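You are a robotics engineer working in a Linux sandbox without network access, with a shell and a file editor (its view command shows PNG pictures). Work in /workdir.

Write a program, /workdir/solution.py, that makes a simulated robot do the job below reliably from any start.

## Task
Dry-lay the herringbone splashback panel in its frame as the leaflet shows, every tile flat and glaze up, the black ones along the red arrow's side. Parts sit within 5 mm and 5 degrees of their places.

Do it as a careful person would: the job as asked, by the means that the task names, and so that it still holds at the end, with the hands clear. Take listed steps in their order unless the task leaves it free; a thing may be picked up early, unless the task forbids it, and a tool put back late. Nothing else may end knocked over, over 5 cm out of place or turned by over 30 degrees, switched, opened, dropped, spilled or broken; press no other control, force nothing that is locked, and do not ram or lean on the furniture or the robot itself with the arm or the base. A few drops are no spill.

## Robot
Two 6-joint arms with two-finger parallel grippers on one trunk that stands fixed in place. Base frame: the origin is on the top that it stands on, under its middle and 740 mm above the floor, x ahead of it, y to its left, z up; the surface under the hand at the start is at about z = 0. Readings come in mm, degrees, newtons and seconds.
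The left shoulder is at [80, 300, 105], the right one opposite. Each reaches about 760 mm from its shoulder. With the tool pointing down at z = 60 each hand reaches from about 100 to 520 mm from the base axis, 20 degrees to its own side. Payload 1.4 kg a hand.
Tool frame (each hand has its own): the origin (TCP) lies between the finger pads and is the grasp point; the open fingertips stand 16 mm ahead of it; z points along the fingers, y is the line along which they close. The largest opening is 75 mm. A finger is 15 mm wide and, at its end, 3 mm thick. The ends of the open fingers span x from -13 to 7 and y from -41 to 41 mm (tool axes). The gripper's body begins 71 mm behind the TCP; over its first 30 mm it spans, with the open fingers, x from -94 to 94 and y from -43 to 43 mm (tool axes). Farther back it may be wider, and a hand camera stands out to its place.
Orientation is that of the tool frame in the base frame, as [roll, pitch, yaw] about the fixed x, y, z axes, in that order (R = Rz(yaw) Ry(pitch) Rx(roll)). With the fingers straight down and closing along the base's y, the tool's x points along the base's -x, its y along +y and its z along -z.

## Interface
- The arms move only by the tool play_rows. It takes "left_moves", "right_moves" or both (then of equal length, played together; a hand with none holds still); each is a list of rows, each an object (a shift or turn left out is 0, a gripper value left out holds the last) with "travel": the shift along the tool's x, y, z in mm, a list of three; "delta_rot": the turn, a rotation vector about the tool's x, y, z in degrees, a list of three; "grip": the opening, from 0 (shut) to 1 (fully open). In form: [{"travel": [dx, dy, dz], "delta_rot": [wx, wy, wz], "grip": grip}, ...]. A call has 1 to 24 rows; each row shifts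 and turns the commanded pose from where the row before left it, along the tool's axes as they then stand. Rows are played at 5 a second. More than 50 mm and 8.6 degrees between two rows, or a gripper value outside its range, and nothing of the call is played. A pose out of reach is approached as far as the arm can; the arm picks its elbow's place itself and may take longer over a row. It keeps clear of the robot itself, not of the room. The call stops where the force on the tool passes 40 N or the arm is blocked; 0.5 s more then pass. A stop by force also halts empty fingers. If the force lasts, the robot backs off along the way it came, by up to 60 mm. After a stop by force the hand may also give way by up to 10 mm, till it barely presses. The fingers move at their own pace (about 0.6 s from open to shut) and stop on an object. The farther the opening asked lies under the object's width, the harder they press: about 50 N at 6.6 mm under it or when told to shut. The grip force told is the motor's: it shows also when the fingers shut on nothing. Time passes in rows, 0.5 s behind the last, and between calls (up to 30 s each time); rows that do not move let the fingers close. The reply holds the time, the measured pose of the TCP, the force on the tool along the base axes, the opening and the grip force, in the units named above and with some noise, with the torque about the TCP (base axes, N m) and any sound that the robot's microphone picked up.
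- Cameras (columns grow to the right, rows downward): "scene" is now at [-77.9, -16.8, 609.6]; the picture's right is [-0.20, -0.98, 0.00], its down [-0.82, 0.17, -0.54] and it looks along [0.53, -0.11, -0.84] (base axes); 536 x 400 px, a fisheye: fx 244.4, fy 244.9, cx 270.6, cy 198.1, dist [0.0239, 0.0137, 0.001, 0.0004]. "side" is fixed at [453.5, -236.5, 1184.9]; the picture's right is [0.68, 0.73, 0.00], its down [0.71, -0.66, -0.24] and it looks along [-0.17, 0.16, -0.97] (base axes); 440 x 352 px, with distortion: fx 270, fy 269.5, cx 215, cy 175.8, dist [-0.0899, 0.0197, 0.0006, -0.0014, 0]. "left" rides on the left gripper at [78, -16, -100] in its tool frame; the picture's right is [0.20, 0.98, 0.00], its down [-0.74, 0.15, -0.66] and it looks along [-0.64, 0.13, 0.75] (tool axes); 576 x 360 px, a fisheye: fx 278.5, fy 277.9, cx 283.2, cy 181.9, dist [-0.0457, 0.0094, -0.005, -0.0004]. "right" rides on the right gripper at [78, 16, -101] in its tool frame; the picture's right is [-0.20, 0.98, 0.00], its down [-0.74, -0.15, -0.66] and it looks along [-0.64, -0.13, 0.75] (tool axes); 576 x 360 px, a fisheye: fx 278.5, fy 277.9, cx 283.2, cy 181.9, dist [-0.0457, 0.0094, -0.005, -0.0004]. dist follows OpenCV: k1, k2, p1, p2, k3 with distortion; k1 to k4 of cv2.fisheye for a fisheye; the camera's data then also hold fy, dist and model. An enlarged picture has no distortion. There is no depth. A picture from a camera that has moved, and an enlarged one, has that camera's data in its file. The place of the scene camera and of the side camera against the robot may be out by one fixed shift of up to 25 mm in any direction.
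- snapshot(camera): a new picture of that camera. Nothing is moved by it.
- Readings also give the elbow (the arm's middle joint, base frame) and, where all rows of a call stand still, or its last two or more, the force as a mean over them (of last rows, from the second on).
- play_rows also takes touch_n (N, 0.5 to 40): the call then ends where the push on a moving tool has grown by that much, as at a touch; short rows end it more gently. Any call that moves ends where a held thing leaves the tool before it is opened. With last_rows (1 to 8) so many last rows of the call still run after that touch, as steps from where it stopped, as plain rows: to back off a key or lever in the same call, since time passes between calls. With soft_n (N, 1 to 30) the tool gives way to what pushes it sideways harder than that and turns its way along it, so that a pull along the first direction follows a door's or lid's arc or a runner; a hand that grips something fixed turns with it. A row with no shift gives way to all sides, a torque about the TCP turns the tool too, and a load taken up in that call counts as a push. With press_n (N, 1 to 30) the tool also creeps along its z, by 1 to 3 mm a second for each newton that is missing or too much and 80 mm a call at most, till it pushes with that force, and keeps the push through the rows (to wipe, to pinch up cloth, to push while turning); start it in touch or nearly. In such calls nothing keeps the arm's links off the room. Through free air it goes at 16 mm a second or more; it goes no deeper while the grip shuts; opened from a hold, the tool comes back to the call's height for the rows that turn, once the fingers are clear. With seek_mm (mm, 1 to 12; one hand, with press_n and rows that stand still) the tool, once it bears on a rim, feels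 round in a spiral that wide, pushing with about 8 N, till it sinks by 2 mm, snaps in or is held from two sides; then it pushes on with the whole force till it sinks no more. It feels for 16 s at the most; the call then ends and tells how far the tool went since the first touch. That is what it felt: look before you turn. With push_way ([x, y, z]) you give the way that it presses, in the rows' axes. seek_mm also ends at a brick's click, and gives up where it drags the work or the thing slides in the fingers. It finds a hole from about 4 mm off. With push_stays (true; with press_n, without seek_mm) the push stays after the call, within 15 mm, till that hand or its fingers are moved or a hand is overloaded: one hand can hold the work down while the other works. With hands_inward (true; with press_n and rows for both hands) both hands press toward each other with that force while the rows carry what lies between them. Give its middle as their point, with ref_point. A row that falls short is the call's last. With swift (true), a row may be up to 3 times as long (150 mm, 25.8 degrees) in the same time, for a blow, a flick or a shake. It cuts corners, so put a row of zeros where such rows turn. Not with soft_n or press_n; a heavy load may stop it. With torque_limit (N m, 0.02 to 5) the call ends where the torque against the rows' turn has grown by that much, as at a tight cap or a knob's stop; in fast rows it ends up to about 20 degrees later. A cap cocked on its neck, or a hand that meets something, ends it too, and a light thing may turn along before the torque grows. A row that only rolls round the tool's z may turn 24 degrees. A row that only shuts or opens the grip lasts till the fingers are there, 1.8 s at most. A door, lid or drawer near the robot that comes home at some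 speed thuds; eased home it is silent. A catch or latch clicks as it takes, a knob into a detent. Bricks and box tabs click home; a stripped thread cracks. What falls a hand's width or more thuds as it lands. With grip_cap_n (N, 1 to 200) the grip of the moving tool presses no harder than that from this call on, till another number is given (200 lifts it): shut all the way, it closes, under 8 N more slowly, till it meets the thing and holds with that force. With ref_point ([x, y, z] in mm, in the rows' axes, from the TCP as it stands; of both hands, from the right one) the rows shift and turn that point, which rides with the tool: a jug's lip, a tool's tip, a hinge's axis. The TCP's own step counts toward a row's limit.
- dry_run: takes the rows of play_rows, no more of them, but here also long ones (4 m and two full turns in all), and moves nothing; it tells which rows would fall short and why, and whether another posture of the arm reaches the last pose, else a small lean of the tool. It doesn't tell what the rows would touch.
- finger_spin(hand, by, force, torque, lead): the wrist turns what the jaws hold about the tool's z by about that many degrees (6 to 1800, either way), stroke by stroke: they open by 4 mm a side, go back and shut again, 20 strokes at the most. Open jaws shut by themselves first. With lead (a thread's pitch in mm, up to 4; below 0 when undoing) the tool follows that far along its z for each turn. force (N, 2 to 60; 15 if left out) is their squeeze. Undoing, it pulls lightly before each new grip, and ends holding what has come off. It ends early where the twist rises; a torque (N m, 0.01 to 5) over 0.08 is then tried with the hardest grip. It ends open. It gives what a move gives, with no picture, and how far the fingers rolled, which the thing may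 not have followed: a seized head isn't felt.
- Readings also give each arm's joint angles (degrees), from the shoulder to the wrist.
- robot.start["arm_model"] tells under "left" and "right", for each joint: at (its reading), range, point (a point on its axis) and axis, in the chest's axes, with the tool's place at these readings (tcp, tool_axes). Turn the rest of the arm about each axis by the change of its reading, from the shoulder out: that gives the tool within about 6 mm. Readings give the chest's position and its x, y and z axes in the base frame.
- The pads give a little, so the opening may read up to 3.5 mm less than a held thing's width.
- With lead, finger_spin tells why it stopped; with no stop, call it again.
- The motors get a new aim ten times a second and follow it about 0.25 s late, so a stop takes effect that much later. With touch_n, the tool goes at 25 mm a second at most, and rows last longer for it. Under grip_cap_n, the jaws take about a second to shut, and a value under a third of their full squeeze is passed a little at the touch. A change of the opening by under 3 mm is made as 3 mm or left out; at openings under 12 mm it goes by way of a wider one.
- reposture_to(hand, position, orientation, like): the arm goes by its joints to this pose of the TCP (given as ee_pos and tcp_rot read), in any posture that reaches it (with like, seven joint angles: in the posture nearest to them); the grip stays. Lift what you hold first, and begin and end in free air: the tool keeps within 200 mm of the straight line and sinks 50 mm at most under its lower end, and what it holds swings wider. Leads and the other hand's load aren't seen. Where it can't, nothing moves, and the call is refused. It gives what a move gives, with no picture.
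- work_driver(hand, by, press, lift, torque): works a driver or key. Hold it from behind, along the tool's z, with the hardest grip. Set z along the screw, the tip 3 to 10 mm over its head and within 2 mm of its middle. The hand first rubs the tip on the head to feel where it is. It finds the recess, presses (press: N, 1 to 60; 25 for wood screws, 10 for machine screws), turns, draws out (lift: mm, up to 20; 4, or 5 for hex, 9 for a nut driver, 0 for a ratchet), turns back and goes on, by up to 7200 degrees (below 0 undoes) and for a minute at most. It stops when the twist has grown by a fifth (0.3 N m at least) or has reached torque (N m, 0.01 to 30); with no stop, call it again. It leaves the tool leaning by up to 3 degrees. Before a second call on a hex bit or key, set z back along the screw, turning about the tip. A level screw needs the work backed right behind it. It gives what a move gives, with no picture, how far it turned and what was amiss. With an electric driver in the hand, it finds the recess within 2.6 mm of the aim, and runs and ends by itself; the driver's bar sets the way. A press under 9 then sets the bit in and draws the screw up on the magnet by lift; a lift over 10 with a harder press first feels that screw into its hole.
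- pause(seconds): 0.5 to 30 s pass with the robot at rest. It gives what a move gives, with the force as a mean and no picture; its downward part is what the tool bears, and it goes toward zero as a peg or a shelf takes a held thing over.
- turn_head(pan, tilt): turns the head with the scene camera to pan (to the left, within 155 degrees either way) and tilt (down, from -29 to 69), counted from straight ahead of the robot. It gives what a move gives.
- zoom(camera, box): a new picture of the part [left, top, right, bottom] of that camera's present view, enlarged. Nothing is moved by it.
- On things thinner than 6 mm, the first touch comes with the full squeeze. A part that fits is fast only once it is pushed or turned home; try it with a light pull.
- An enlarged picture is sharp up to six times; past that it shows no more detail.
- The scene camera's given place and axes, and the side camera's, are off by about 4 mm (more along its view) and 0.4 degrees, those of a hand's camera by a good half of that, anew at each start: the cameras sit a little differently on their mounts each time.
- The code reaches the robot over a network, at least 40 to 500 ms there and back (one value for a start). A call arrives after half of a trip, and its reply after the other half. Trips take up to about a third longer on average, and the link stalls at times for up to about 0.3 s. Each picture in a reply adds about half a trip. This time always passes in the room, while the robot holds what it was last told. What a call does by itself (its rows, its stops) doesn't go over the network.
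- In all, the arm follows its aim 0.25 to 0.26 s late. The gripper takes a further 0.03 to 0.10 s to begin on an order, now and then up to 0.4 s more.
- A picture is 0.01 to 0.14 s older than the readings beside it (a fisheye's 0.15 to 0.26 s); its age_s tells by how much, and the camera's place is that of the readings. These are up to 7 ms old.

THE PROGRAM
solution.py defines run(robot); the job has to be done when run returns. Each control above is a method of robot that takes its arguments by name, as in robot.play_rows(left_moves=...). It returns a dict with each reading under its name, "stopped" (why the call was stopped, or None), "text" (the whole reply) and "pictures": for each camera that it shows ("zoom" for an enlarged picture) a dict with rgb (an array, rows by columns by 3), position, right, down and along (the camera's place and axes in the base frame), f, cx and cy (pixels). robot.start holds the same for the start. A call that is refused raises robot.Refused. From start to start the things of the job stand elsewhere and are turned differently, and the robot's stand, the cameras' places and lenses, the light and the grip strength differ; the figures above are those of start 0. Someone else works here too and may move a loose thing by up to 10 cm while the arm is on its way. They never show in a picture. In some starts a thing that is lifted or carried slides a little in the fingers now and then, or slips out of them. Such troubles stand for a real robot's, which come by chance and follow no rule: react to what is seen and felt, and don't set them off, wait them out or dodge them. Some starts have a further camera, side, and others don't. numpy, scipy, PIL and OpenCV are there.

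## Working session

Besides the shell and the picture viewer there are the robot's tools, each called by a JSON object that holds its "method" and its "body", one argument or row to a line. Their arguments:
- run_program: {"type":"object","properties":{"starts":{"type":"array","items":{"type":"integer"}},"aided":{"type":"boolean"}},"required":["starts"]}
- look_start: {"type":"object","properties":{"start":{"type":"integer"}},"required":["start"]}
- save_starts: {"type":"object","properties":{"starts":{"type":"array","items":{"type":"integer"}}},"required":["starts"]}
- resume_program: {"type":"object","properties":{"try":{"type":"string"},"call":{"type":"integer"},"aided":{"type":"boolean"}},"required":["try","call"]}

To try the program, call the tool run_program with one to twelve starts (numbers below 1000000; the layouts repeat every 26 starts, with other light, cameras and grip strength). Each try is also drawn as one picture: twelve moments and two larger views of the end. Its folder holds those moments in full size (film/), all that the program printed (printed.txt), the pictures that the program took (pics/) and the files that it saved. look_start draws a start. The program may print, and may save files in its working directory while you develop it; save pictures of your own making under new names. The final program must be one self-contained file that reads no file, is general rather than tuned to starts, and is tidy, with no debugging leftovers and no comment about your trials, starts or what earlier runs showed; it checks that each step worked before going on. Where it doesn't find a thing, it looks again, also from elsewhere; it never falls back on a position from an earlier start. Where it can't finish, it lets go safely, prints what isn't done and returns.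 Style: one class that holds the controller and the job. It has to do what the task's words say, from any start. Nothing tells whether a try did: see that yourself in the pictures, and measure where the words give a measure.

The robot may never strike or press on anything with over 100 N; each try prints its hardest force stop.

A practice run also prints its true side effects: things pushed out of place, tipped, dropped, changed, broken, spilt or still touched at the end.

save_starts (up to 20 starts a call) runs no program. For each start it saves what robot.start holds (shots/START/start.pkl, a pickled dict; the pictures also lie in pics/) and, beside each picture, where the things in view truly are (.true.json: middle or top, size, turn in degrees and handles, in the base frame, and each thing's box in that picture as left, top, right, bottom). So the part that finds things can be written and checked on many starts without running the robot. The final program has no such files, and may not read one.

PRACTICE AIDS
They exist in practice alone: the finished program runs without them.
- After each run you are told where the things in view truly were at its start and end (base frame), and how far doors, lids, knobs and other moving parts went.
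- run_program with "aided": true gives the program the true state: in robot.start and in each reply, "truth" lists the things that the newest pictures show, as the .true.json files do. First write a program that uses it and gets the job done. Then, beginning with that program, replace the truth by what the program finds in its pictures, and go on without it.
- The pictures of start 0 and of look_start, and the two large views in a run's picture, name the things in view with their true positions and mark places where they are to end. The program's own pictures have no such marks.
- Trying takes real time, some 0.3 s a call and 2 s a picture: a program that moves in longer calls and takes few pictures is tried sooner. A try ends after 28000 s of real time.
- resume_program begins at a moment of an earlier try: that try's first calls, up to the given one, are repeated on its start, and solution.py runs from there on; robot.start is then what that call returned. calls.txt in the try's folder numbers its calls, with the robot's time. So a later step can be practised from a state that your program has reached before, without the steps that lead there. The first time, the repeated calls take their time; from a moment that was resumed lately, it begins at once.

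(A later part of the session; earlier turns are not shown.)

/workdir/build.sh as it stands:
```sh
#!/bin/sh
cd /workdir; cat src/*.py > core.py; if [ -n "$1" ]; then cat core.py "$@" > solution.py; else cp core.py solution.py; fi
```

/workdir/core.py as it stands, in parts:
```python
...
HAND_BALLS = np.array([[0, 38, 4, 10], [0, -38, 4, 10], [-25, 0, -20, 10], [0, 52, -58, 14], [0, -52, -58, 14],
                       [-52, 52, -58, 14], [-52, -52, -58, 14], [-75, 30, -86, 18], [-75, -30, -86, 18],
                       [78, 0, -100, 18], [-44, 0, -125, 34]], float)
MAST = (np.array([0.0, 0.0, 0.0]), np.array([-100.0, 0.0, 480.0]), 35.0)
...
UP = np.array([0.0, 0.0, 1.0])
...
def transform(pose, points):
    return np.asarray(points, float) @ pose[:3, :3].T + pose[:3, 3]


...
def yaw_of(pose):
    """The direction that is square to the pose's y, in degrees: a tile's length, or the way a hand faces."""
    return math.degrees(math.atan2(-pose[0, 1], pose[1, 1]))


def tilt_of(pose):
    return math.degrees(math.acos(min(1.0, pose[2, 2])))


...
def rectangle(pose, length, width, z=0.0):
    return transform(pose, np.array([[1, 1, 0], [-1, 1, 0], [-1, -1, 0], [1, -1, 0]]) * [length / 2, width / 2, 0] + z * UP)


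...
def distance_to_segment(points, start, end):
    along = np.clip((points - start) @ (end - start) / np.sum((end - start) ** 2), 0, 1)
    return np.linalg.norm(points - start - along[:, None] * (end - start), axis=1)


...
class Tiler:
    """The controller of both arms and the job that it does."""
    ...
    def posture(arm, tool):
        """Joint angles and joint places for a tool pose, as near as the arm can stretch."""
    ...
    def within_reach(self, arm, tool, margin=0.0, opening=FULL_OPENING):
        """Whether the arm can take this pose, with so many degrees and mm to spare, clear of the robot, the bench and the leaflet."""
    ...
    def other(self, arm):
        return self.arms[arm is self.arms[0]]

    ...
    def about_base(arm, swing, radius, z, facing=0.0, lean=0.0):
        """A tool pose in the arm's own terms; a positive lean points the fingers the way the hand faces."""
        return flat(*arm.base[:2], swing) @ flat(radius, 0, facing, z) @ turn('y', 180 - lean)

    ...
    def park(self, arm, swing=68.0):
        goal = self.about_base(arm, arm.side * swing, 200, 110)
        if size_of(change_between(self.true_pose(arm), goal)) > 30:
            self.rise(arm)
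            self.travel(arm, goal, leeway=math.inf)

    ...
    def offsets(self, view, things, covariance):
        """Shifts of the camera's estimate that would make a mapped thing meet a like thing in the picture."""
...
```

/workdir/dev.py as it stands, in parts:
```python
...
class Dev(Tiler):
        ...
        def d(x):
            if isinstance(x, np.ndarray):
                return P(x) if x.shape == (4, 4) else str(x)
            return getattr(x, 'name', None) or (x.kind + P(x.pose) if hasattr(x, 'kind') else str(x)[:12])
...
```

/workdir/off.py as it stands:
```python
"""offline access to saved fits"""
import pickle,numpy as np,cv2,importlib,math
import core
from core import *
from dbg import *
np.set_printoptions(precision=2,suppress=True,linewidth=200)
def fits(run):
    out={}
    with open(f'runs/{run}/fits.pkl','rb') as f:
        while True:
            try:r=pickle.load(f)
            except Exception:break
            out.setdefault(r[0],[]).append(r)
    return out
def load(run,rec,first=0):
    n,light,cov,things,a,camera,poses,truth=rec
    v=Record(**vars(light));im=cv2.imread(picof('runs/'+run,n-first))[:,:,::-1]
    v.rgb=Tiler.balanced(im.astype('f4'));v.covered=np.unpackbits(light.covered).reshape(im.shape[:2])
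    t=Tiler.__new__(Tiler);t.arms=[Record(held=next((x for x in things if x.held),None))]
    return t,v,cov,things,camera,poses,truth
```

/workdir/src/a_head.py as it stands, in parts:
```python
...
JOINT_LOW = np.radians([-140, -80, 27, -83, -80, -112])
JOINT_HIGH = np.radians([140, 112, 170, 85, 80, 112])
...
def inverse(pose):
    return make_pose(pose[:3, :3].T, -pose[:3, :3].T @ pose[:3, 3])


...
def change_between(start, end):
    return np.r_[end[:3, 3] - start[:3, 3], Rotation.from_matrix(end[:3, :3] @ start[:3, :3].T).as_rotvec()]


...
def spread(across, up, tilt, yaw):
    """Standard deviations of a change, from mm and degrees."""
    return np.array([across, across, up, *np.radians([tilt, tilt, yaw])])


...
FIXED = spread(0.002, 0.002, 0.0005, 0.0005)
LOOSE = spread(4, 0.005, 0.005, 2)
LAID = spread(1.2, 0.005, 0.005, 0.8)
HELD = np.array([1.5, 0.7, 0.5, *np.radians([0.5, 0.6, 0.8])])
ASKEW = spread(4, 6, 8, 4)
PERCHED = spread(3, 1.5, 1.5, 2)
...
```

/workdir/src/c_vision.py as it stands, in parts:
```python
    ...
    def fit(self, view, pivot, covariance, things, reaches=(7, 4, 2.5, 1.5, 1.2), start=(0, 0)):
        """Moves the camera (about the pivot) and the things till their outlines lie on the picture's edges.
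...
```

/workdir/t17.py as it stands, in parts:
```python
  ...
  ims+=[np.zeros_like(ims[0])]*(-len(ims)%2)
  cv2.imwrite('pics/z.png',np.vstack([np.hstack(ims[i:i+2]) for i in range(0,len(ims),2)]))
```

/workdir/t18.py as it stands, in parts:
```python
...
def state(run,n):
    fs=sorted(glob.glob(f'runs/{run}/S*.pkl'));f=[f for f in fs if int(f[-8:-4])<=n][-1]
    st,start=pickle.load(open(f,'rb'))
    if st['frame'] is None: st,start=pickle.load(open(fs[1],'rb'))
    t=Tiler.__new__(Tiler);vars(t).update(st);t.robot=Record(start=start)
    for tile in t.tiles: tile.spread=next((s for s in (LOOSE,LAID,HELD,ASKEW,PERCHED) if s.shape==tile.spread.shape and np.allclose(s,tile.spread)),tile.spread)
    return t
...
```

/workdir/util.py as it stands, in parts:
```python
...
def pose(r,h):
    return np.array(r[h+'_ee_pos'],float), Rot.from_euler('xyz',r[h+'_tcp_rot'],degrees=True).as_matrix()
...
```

```bash
cd /workdir && cat > t19.py <<'EOF'
from t18 import *
run,n=sys.argv[1],int(sys.argv[2])
F=off.fits(run);_,v,cov,things,camera,poses,tr=off.load(run,F[n][0]);t=state(run,n)
for x in things: x.spread=next((s for s in (LOOSE,LAID,HELD,ASKEW,PERCHED,FIXED) if s.shape==x.spread.shape and np.allclose(s,x.spread)),x.spread)
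print(np.sqrt(np.diag(cov)))
def show(r): print(r.change[:3],np.degrees(r.change[3:]),r.agreeing,r.support.round(2)*100,[round(np.linalg.norm(p[:2,3]-x.pose[:2,3]),1) for p,x in zip(r.poses,things)])
show(t.fit(v,v.tool,cov,things))
for o in t.offsets(v,things,cov): print(o);show(t.fit(v,v.tool,cov,things,(10,7,4,2.5,1.5,1.2),o))
EOF
python3 t19.py 026_start24 17;python3 t19.py 026_start24 19; python3 t19.py 025_start12 23
```

```text
[17.36 18.15  8.04  0.05  0.05  0.05]
[13.5  -3.8  -2.82] [0.59 1.17 0.49] [10. 44.  0. 50. 46.  0.] [  8. 100.   0.  71. 100.   0.] [np.float64(0.0), np.float64(3.5), np.float64(0.0), np.float64(14.5), np.float64(11.8), np.float64(0.0)]
[-8.19 -9.63]
[ 10.01 -25.33  -2.55] [1.01 0.59 4.64] [75. 44.  3. 70. 46.  0.] [ 59. 100.  30. 100. 100.   0.] [np.float64(0.0), np.float64(19.5), np.float64(6.2), np.float64(24.3), np.float64(22.9), np.float64(0.0)]
[-2.13 -4.57]
[ 10.08 -25.36  -2.62] [1.04 0.58 4.66] [75. 44.  3. 70. 46.  0.] [ 59. 100.  30. 100. 100.   0.] [np.float64(0.0), np.float64(19.4), np.float64(6.2), np.float64(24.3), np.float64(22.9), np.float64(0.0)]
[5.56 2.22]
[27.98 -8.14 -2.22] [1.03 0.66 4.78] [49. 44.  0. 48. 46.  0.] [ 36. 100.   0.  74. 100.   0.] [np.float64(0.0), np.float64(32.6), np.float64(0.0), np.float64(29.2), np.float64(34.7), np.float64(0.0)]
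[2.75 3.42 2.02 0.02 0.02 0.02]
[ 2.43 -1.91  1.76] [-0.92  0.14  0.17] [77. 43. 13. 30. 39.  5.] [ 43. 100.  32. 100. 100.  10.] [np.float64(0.0), np.float64(3.9), np.float64(4.6), np.float64(1.2), np.float64(2.4), np.float64(2.1)]
[-10.61   9.12]
[-14.5   16.49   4.53] [-0.44  0.62  0.2 ] [180.  13.  34.   6.  10.  40.] [ 85.  34. 100.  17.  27. 100.] [np.float64(0.0), np.float64(3.7), np.float64(1.6), np.float64(10.4), np.float64(17.2), np.float64(1.5)]
[-11.13  16.68]
[-14.49  16.48   4.54] [-0.43  0.63  0.2 ] [186.  13.  34.   6.   8.  40.] [ 88.  34. 100.  18.  22. 100.] [np.float64(0.0), np.float64(3.7), np.float64(1.6), np.float64(10.4), np.float64(16.8), np.float64(1.4)]
[-1.63 -5.89]
[ 2.53 -2.    1.56] [-0.92  0.18  0.16] [76. 43. 12. 30. 39.  9.] [ 42. 100.  29. 100. 100.  21.] [np.float64(0.0), np.float64(3.9), np.float64(10.9), np.float64(1.3), np.float64(2.5), np.float64(10.9)]
[-0.66 -9.95]
[ 2.52 -2.02  1.43] [-0.97  0.13  0.18] [76. 43. 14. 30. 39.  5.] [ 42. 100.  34. 100. 100.  10.] [np.float64(0.0), np.float64(4.0), np.float64(11.4), np.float64(1.4), np.float64(2.5), np.float64(2.5)]Traceback (most recent call last):
  File "/workdir/t19.py", line 3, in <module>
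    F=off.fits(run);_,v,cov,things,camera,poses,tr=off.load(run,F[n][0]);t=state(run,n)
                                                                           ~~~~~^^^^^^^
  File "/workdir/t18.py", line 6, in state
    fs=sorted(glob.glob(f'runs/{run}/S*.pkl'));f=[f for f in fs if int(f[-8:-4])<=n][-1]
                                                 ~~~~~~~~~~~~~~~~~~~~~~~~~~~~~~~~~~~^^^^
IndexError: list index out of range
```

```bash
cd /workdir && cat > x3.py <<'EOF'
Dev.finish=lambda t:job(t)
def job(t):
    import random
    random.seed(3)
    for arm in t.arms: t.park(arm)
    out=[]
    for k in range(900):
        arm=t.arms[k%2]
        if k%3==0: tool=t.about_base(arm,random.uniform(-110,110),random.uniform(110,230),random.choice((24,24,66,100)),random.uniform(-110,110),random.choice((0,0,10,-10,-20,20,30)))
        elif k%3==1: tool=t.about_base(arm,random.uniform(-110,110),random.uniform(110,200),random.choice((24,24,66)),random.uniform(-45,45),random.choice((0,0,10,-10,-20)))
        else: tool=t.about_base(arm,-arm.side*random.uniform(45,140),random.uniform(150,480),random.choice((24,24,66,100)),random.uniform(-110,110),random.choice((0,0,10,-10,-20,20,30)))
        a=t.posture(arm,tool).angles
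        if (a<JOINT_LOW).any() or (a>JOINT_HIGH).any(): continue
        row=change_between(np.eye(4),inverse(arm.command)@tool)
        try: r=t.robot.dry_run(**{arm.name+'_moves':[{'travel':row[:3].tolist(),'delta_rot':np.degrees(row[3:]).tolist()}]})
        except Exception as e: r={'text':'EXC '+str(e)}
        out.append((k%2,tool,r['text'],t.within_reach(arm,tool,1)))
    pickle.dump(out,open('dry.pkl','wb'))
EOF
./build.sh dev.py x3.py
```

```text
(no output)
```

{"method": "run_program", "body": {
  "starts": [20]
}}

```text
start 20: the program crashed; ended at 127 s after 848 calls; force stops 0; side effects: none; picture: runs/027_start20/film.png
truly, at the start (base frame, mm): black pencil tile middle [518.0, 135.0, 8.0], turned -98.0 degrees; black pencil tile middle [414.0, -272.0, 8.0], turned 102.0 degrees; black pencil tile middle [433.0, 559.0, 8.0], turned -20.0 degrees; square blue tile middle [463.0, -104.0, 6.0], turned -167.0 degrees; white tile middle [509.0, 9.0, 6.0], turned 101.0 degrees; white tile middle [346.0, -145.0, 6.0], turned 91.0 degrees; square blue tile middle [594.0, -212.0, 6.0], turned -142.0 degrees; green tile middle [575.0, 600.0, 6.0], turned -24.0 degrees; green tile middle [388.0, 446.0, 6.0], turned 11.0 degrees; green tile middle [298.0, 603.0, 6.0], turned -135.0 degrees; green tile middle [225.0, 486.0, 6.0], turned 170.0 degrees; white tile middle [314.0, -287.0, 6.0], turned 1.0 degrees; white tile middle [249.0, -196.0, 6.0], turned -3.0 degrees; white tile middle [134.0, -74.0, 6.0], turned 11.0 degrees; square blue tile middle [541.0, 458.0, 6.0], turned 93.0 degrees; square blue tile middle [380.0, 356.0, 6.0], turned 91.0 degrees
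truly, at the end (base frame, mm): black pencil tile middle [518.0, 135.0, 8.0], turned -98.0 degrees; black pencil tile middle [414.0, -272.0, 8.0], turned 102.0 degrees; black pencil tile middle [433.0, 559.0, 8.0], turned -20.0 degrees; square blue tile middle [463.0, -104.0, 6.0], turned -167.0 degrees; white tile middle [509.0, 9.0, 6.0], turned 101.0 degrees; white tile middle [346.0, -145.0, 6.0], turned 91.0 degrees; square blue tile middle [594.0, -212.0, 6.0], turned -142.0 degrees; green tile middle [575.0, 600.0, 6.0], turned -24.0 degrees; green tile middle [388.0, 446.0, 6.0], turned 11.0 degrees; green tile middle [298.0, 603.0, 6.0], turned -135.0 degrees; green tile middle [225.0, 486.0, 6.0], turned 170.0 degrees; white tile middle [314.0, -287.0, 6.0], turned 1.0 degrees; white tile middle [249.0, -196.0, 6.0], turned -3.0 degrees; white tile middle [134.0, -74.0, 6.0], turned 11.0 degrees; square blue tile middle [541.0, 458.0, 6.0], turned 93.0 degrees; square blue tile middle [380.0, 356.0, 6.0], turned 91.0 degrees
calls 848 time 7.9 real 129 done 0
Traceback (most recent call last):
  File "solution.py", line 1855, in run
    log('frame', P(t.frame.pose))
                   ^^^^^^^^^^^^
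AttributeError: 'NoneType' object has no attribute 'pose'
```

```bash
cd /workdir && python3 -c "
import pickle,re,collections
D=pickle.load(open('runs/027_start20/dry.pkl','rb'))
c=collections.Counter((re.sub(r'[-\d.]+','#',d[2])[:420],d[3]) for d in D)
print(len(D))
for k,n in c.most_common(14): print(n,k)
"
```

```text
844
336 ('every row is in reach', True)
121 ("left hand would fall short: row # (row #: the arm would meet the robot's body; short by # mm and # degrees; another posture of the arm reaches the last pose)", True)
119 ("right hand would fall short: row # (row #: the arm would meet the robot's body; short by # mm and # degrees; another posture of the arm reaches the last pose)", True)
55 ("right hand would fall short: row # (row #: the arm would meet the robot's body; short by # mm and # degrees; no clear posture reaches the last pose from here; it does with the tool turned by [#, #, #] degrees about the base axes)", False)
51 ("left hand would fall short: row # (row #: the arm would meet the robot's body; short by # mm and # degrees; no clear posture reaches the last pose from here; it does with the tool turned by [#, #, #] degrees about the base axes)", False)
48 ("left hand would fall short: row # (row #: the arm would meet the robot's body; short by # mm and # degrees; no clear posture reaches the last pose from here; it does with the tool turned by [#, #, #] degrees about the base axes)", True)
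40 ("right hand would fall short: row # (row #: the arm would meet the robot's body; short by # mm and # degrees; no clear posture reaches the last pose from here; it does with the tool turned by [#, #, #] degrees about the base axes)", True)
19 ("right hand would fall short: row # (row #: the arm would meet the robot's body; short by # mm and # degrees; no clear posture reaches the last pose from here)", False)
15 ("left hand would fall short: row # (row #: the arm would meet the robot's body; short by # mm and # degrees; no clear posture reaches the last pose from here)", False)
11 ("left hand would fall short: row # (row #: the arm would meet the robot's body; short by # mm and # degrees; no clear posture reaches the last pose from here)", True)
8 ("right hand would fall short: row # (row #: the arm would meet the robot's body; short by # mm and # degrees; another posture of the arm reaches the last pose)", False)
6 ("right hand would fall short: row # (row #: the arm would meet the robot's body; short by # mm and # degrees; no clear posture reaches the last pose from here)", True)
5 ("left hand would fall short: row # (row #: the arm would meet the robot's body; short by # mm and # degrees; another posture of the arm reaches the last pose)", False)
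4 ('every row is in reach', False)
```

```bash
cd /workdir && sed -i "s/    log('frame', P(t.frame.pose))/    log('frame', t.frame and P(t.frame.pose))/" dev.py && cat > t20.py <<'EOF'
import pickle,numpy as np
from core import *
np.set_printoptions(precision=0,suppress=True,linewidth=200)
D=pickle.load(open('runs/027_start20/dry.pkl','rb'))
t=Tiler(Record(start=pickle.load(open('shots/20/start.pkl','rb'))))
rows=[]
for i,tool,text,ok in D:
    arm=t.arms[i];p=t.posture(arm,tool);bad='no clear' in text
    cam=transform(tool,[78,-16*arm.side,-100]);hand=transform(tool,HAND_BALLS[:,:3])
    r=np.linalg.norm(tool[:2,3]-arm.base[:2])
    camr=np.linalg.norm(cam[:2]-arm.base[:2])
    dm=(distance_to_segment(np.vstack([hand,p.chain[1:]]),*MAST[:2])-np.r_[HAND_BALLS[:,3],40,40,38]).min()
    rows.append((bad,ok,r,camr,cam[2],np.degrees(p.angles[2]),np.degrees(p.angles[1]),np.degrees(p.angles[3]),dm,distance_to_segment(cam[None],p.chain[0],p.chain[1])[0],(distance_to_segment(hand,p.chain[0],p.chain[1])-HAND_BALLS[:,3]).min(),(distance_to_segment(hand,arm.base*[1,1,0],arm.base)-HAND_BALLS[:,3]).min(),'every' in text))
R=np.array(rows,float);pickle.dump(R,open('dryR.pkl','wb'))
import PIL.Image,PIL.ImageDraw
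def plot(x,y,m,lim,title):
    im=np.full((450,450,3),255,'u1')
    for r in R[m]:
        c=(0,0,255) if r[0] else (0,160,0) if r[12] else (255,150,0)
        cv2.circle(im,(int((r[x]-lim[0])/(lim[1]-lim[0])*450),450-int((r[y]-lim[2])/(lim[3]-lim[2])*450)),2,c,-1)
    cv2.putText(im,title+str(lim),(5,15),0,.4,(0,0,0));cv2.rectangle(im,(0,0),(449,449),(0,0,0));return im
far=R[:,8]>90
cv2.imwrite('pics/z.png',np.hstack([plot(3,4,far,(0,200,50,250),'cam r, z'),plot(11,10,far,(0,200,0,200),'hand-base, hand-upper'),plot(8,11,R[:,11]>100,(-50,150,100,400),'mast, base')]))
EOF
python3 t20.py
```

```text
(no output)
```

View /workdir/pics/z.png

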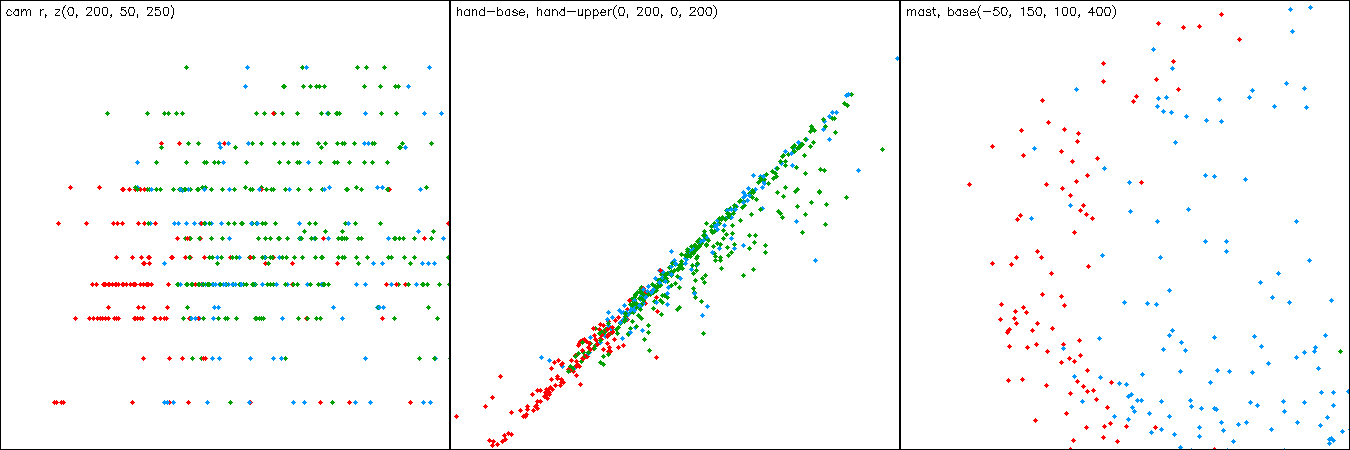

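```bash
cd /workdir && cat > t21.py <<'EOF'
import pickle,numpy as np
from core import *
np.set_printoptions(precision=0,suppress=True,linewidth=200)
D=pickle.load(open('runs/027_start20/dry.pkl','rb'))
t=Tiler(Record(start=pickle.load(open('shots/20/start.pkl','rb'))))
G={'tips':[0,1],'mid':[2],'knuck':[3,4],'knuck2':[5,6],'body':[7,8],'cam':[9],'motor':[10],'wrist':[11],'hinge':[12],'fore':[13],'elbow':[14]}
X=[];Y=[];I=[]
for i,tool,text,ok in D:
    arm=t.arms[i];o=t.other(arm);p=t.posture(arm,tool);s,e,h,w=p.chain
    B=HAND_BALLS[:,:3].copy();B[9,1]=-16*arm.side
    balls=np.vstack([transform(tool,B),w,h,(h+e)/2,e])
    if (balls[3:11,2]-HAND_BALLS[3:,3]).min()<17: continue
    segs={'base':(arm.base*[1,1,0],arm.base+[0,0,20]),'upper':(s,e),'mast':MAST[:2],'other':(o.base*[1,1,0],o.base+264*UP),'foot':(arm.base*[1,1,0]+[0,70,0],arm.base*[1,1,0]-[0,70,0])}
    f={(g,b):distance_to_segment(balls[ix],*seg).min() for g,ix in G.items() for b,seg in segs.items() if not(b in('base','upper','foot') and ix[0]>10)}
    X.append(list(f.values()));Y.append('no clear' in text);I.append((i,tool[:3,3],yaw_of(tool),180-tilt_of(tool),np.degrees(p.angles)))
names=list(f);X=np.array(X);Y=np.array(Y);left=np.ones(len(Y),bool)
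while True:
    best=(0,)
    for j in range(X.shape[1]):
        for T in np.unique(X[left&Y,j]):
            m=left&(X[:,j]<=T);g=(m&Y).sum()-1.0*(m&~Y).sum()
            if g>best[0]:best=g,j,T,(m&Y).sum(),(m&~Y).sum()
    if best[0]<1:break
    print(names[best[1]],round(best[2]),best[3:]);left&=X[:,best[1]]>best[2]
print((left&Y).sum())
for k in np.nonzero(left&Y)[0][:14]:print(*I[k])
print({n:round(X[~Y,j].min()) for j,n in enumerate(names) if X[~Y,j].min()<130})
EOF
python3 t21.py
```

```text
('cam', 'upper') 62 (np.int64(94), np.int64(1))
('motor', 'mast') 112 (np.int64(72), np.int64(6))
('knuck', 'foot') 95 (np.int64(25), np.int64(3))
('fore', 'mast') 49 (np.int64(9), np.int64(0))
('knuck', 'base') 73 (np.int64(9), np.int64(1))
('tips', 'mast') 46 (np.int64(4), np.int64(0))
('cam', 'mast') 37 (np.int64(3), np.int64(0))
('tips', 'foot') 43 (np.int64(2), np.int64(0))
('knuck', 'other') 111 (np.int64(2), np.int64(0))
('knuck2', 'mast') 64 (np.int64(3), np.int64(1))
('cam', 'foot') 75 (np.int64(1), np.int64(0))
('hinge', 'mast') 80 (np.int64(1), np.int64(0))
('elbow', 'mast') 110 (np.int64(1), np.int64(0))
19
0 [-53. 157.  24.] -129.61798203727037 10.000000000000028 [-129.  -16.  141.   45.    0.    1.]
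0 [ 15. 104.  24.] 2.58060437359611 10.000000000000028 [ -99.  -12.  137.   56.  -10. -102.]
1 [-127.   20.   66.] 134.33026159401606 8.537736562175269e-07 [122.  32.  76.  71.  -0. -13.]
0 [134. 161.  24.] -166.41675418004317 0.0 [-78. -24. 146.  57.   0.  88.]
1 [  34. -139.   24.] 66.4178742582644 8.537736562175269e-07 [ 92. -11. 138.  53.   0.  26.]
1 [ 99. -98.  24.] 94.13594087219106 0.0 [ 82.  -0. 128.  52.  -0. -12.]
0 [135. 137.  24.] -78.19284137677803 10.000000000000028 [-66. -16. 141.  46.   2.  12.]
1 [-106.   62.   66.] -156.46738378570103 10.000000000000028 [125.  32.  80.  71.  10. -78.]
0 [202. 174.  24.] -58.746793162082504 30.0 [-36. -35. 154.  33.  11.  20.]
0 [ 63. 421.  66.] 53.45901721393459 19.99999999999997 [ 73.  -5. 130.  74.  -7.  18.]
1 [ 183. -441.   24.] -31.38943138562016 20.0 [-50. -25. 147.  39.  -6. -18.]
1 [  39. -187.   66.] 74.06838574770732 20.0 [ 88.  -5. 130.  75.  -5.  13.]
0 [ 64. 417.  66.] 126.90072767989419 10.000000000000028 [ 92. -36. 141.  66.  -6. -34.]
1 [ 103. -122.   24.] 82.65662310610317 10.000000000000028 [ 77. -15. 140.  45.  -1.  -6.]
{('tips', 'base'): 74, ('tips', 'upper'): 57, ('tips', 'mast'): 52, ('tips', 'other'): 114, ('tips', 'foot'): 53, ('mid', 'base'): 116, ('mid', 'upper'): 98, ('mid', 'mast'): 89, ('mid', 'foot'): 84, ('knuck', 'base'): 70, ('knuck', 'upper'): 60, ('knuck', 'mast'): 37, ('knuck', 'other'): 119, ('knuck', 'foot'): 90, ('knuck2', 'base'): 85, ('knuck2', 'upper'): 65, ('knuck2', 'mast'): 40, ('knuck2', 'other'): 88, ('knuck2', 'foot'): 85, ('body', 'base'): 116, ('body', 'upper'): 102, ('body', 'mast'): 57, ('body', 'other'): 104, ('body', 'foot'): 110, ('cam', 'base'): 71, ('cam', 'upper'): 59, ('cam', 'mast'): 39, ('cam', 'foot'): 78, ('motor', 'base'): 111, ('motor', 'upper'): 100, ('motor',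 'mast'): 87, ('wrist', 'mast'): 80, ('hinge', 'mast'): 79, ('fore', 'mast'): 53}
```

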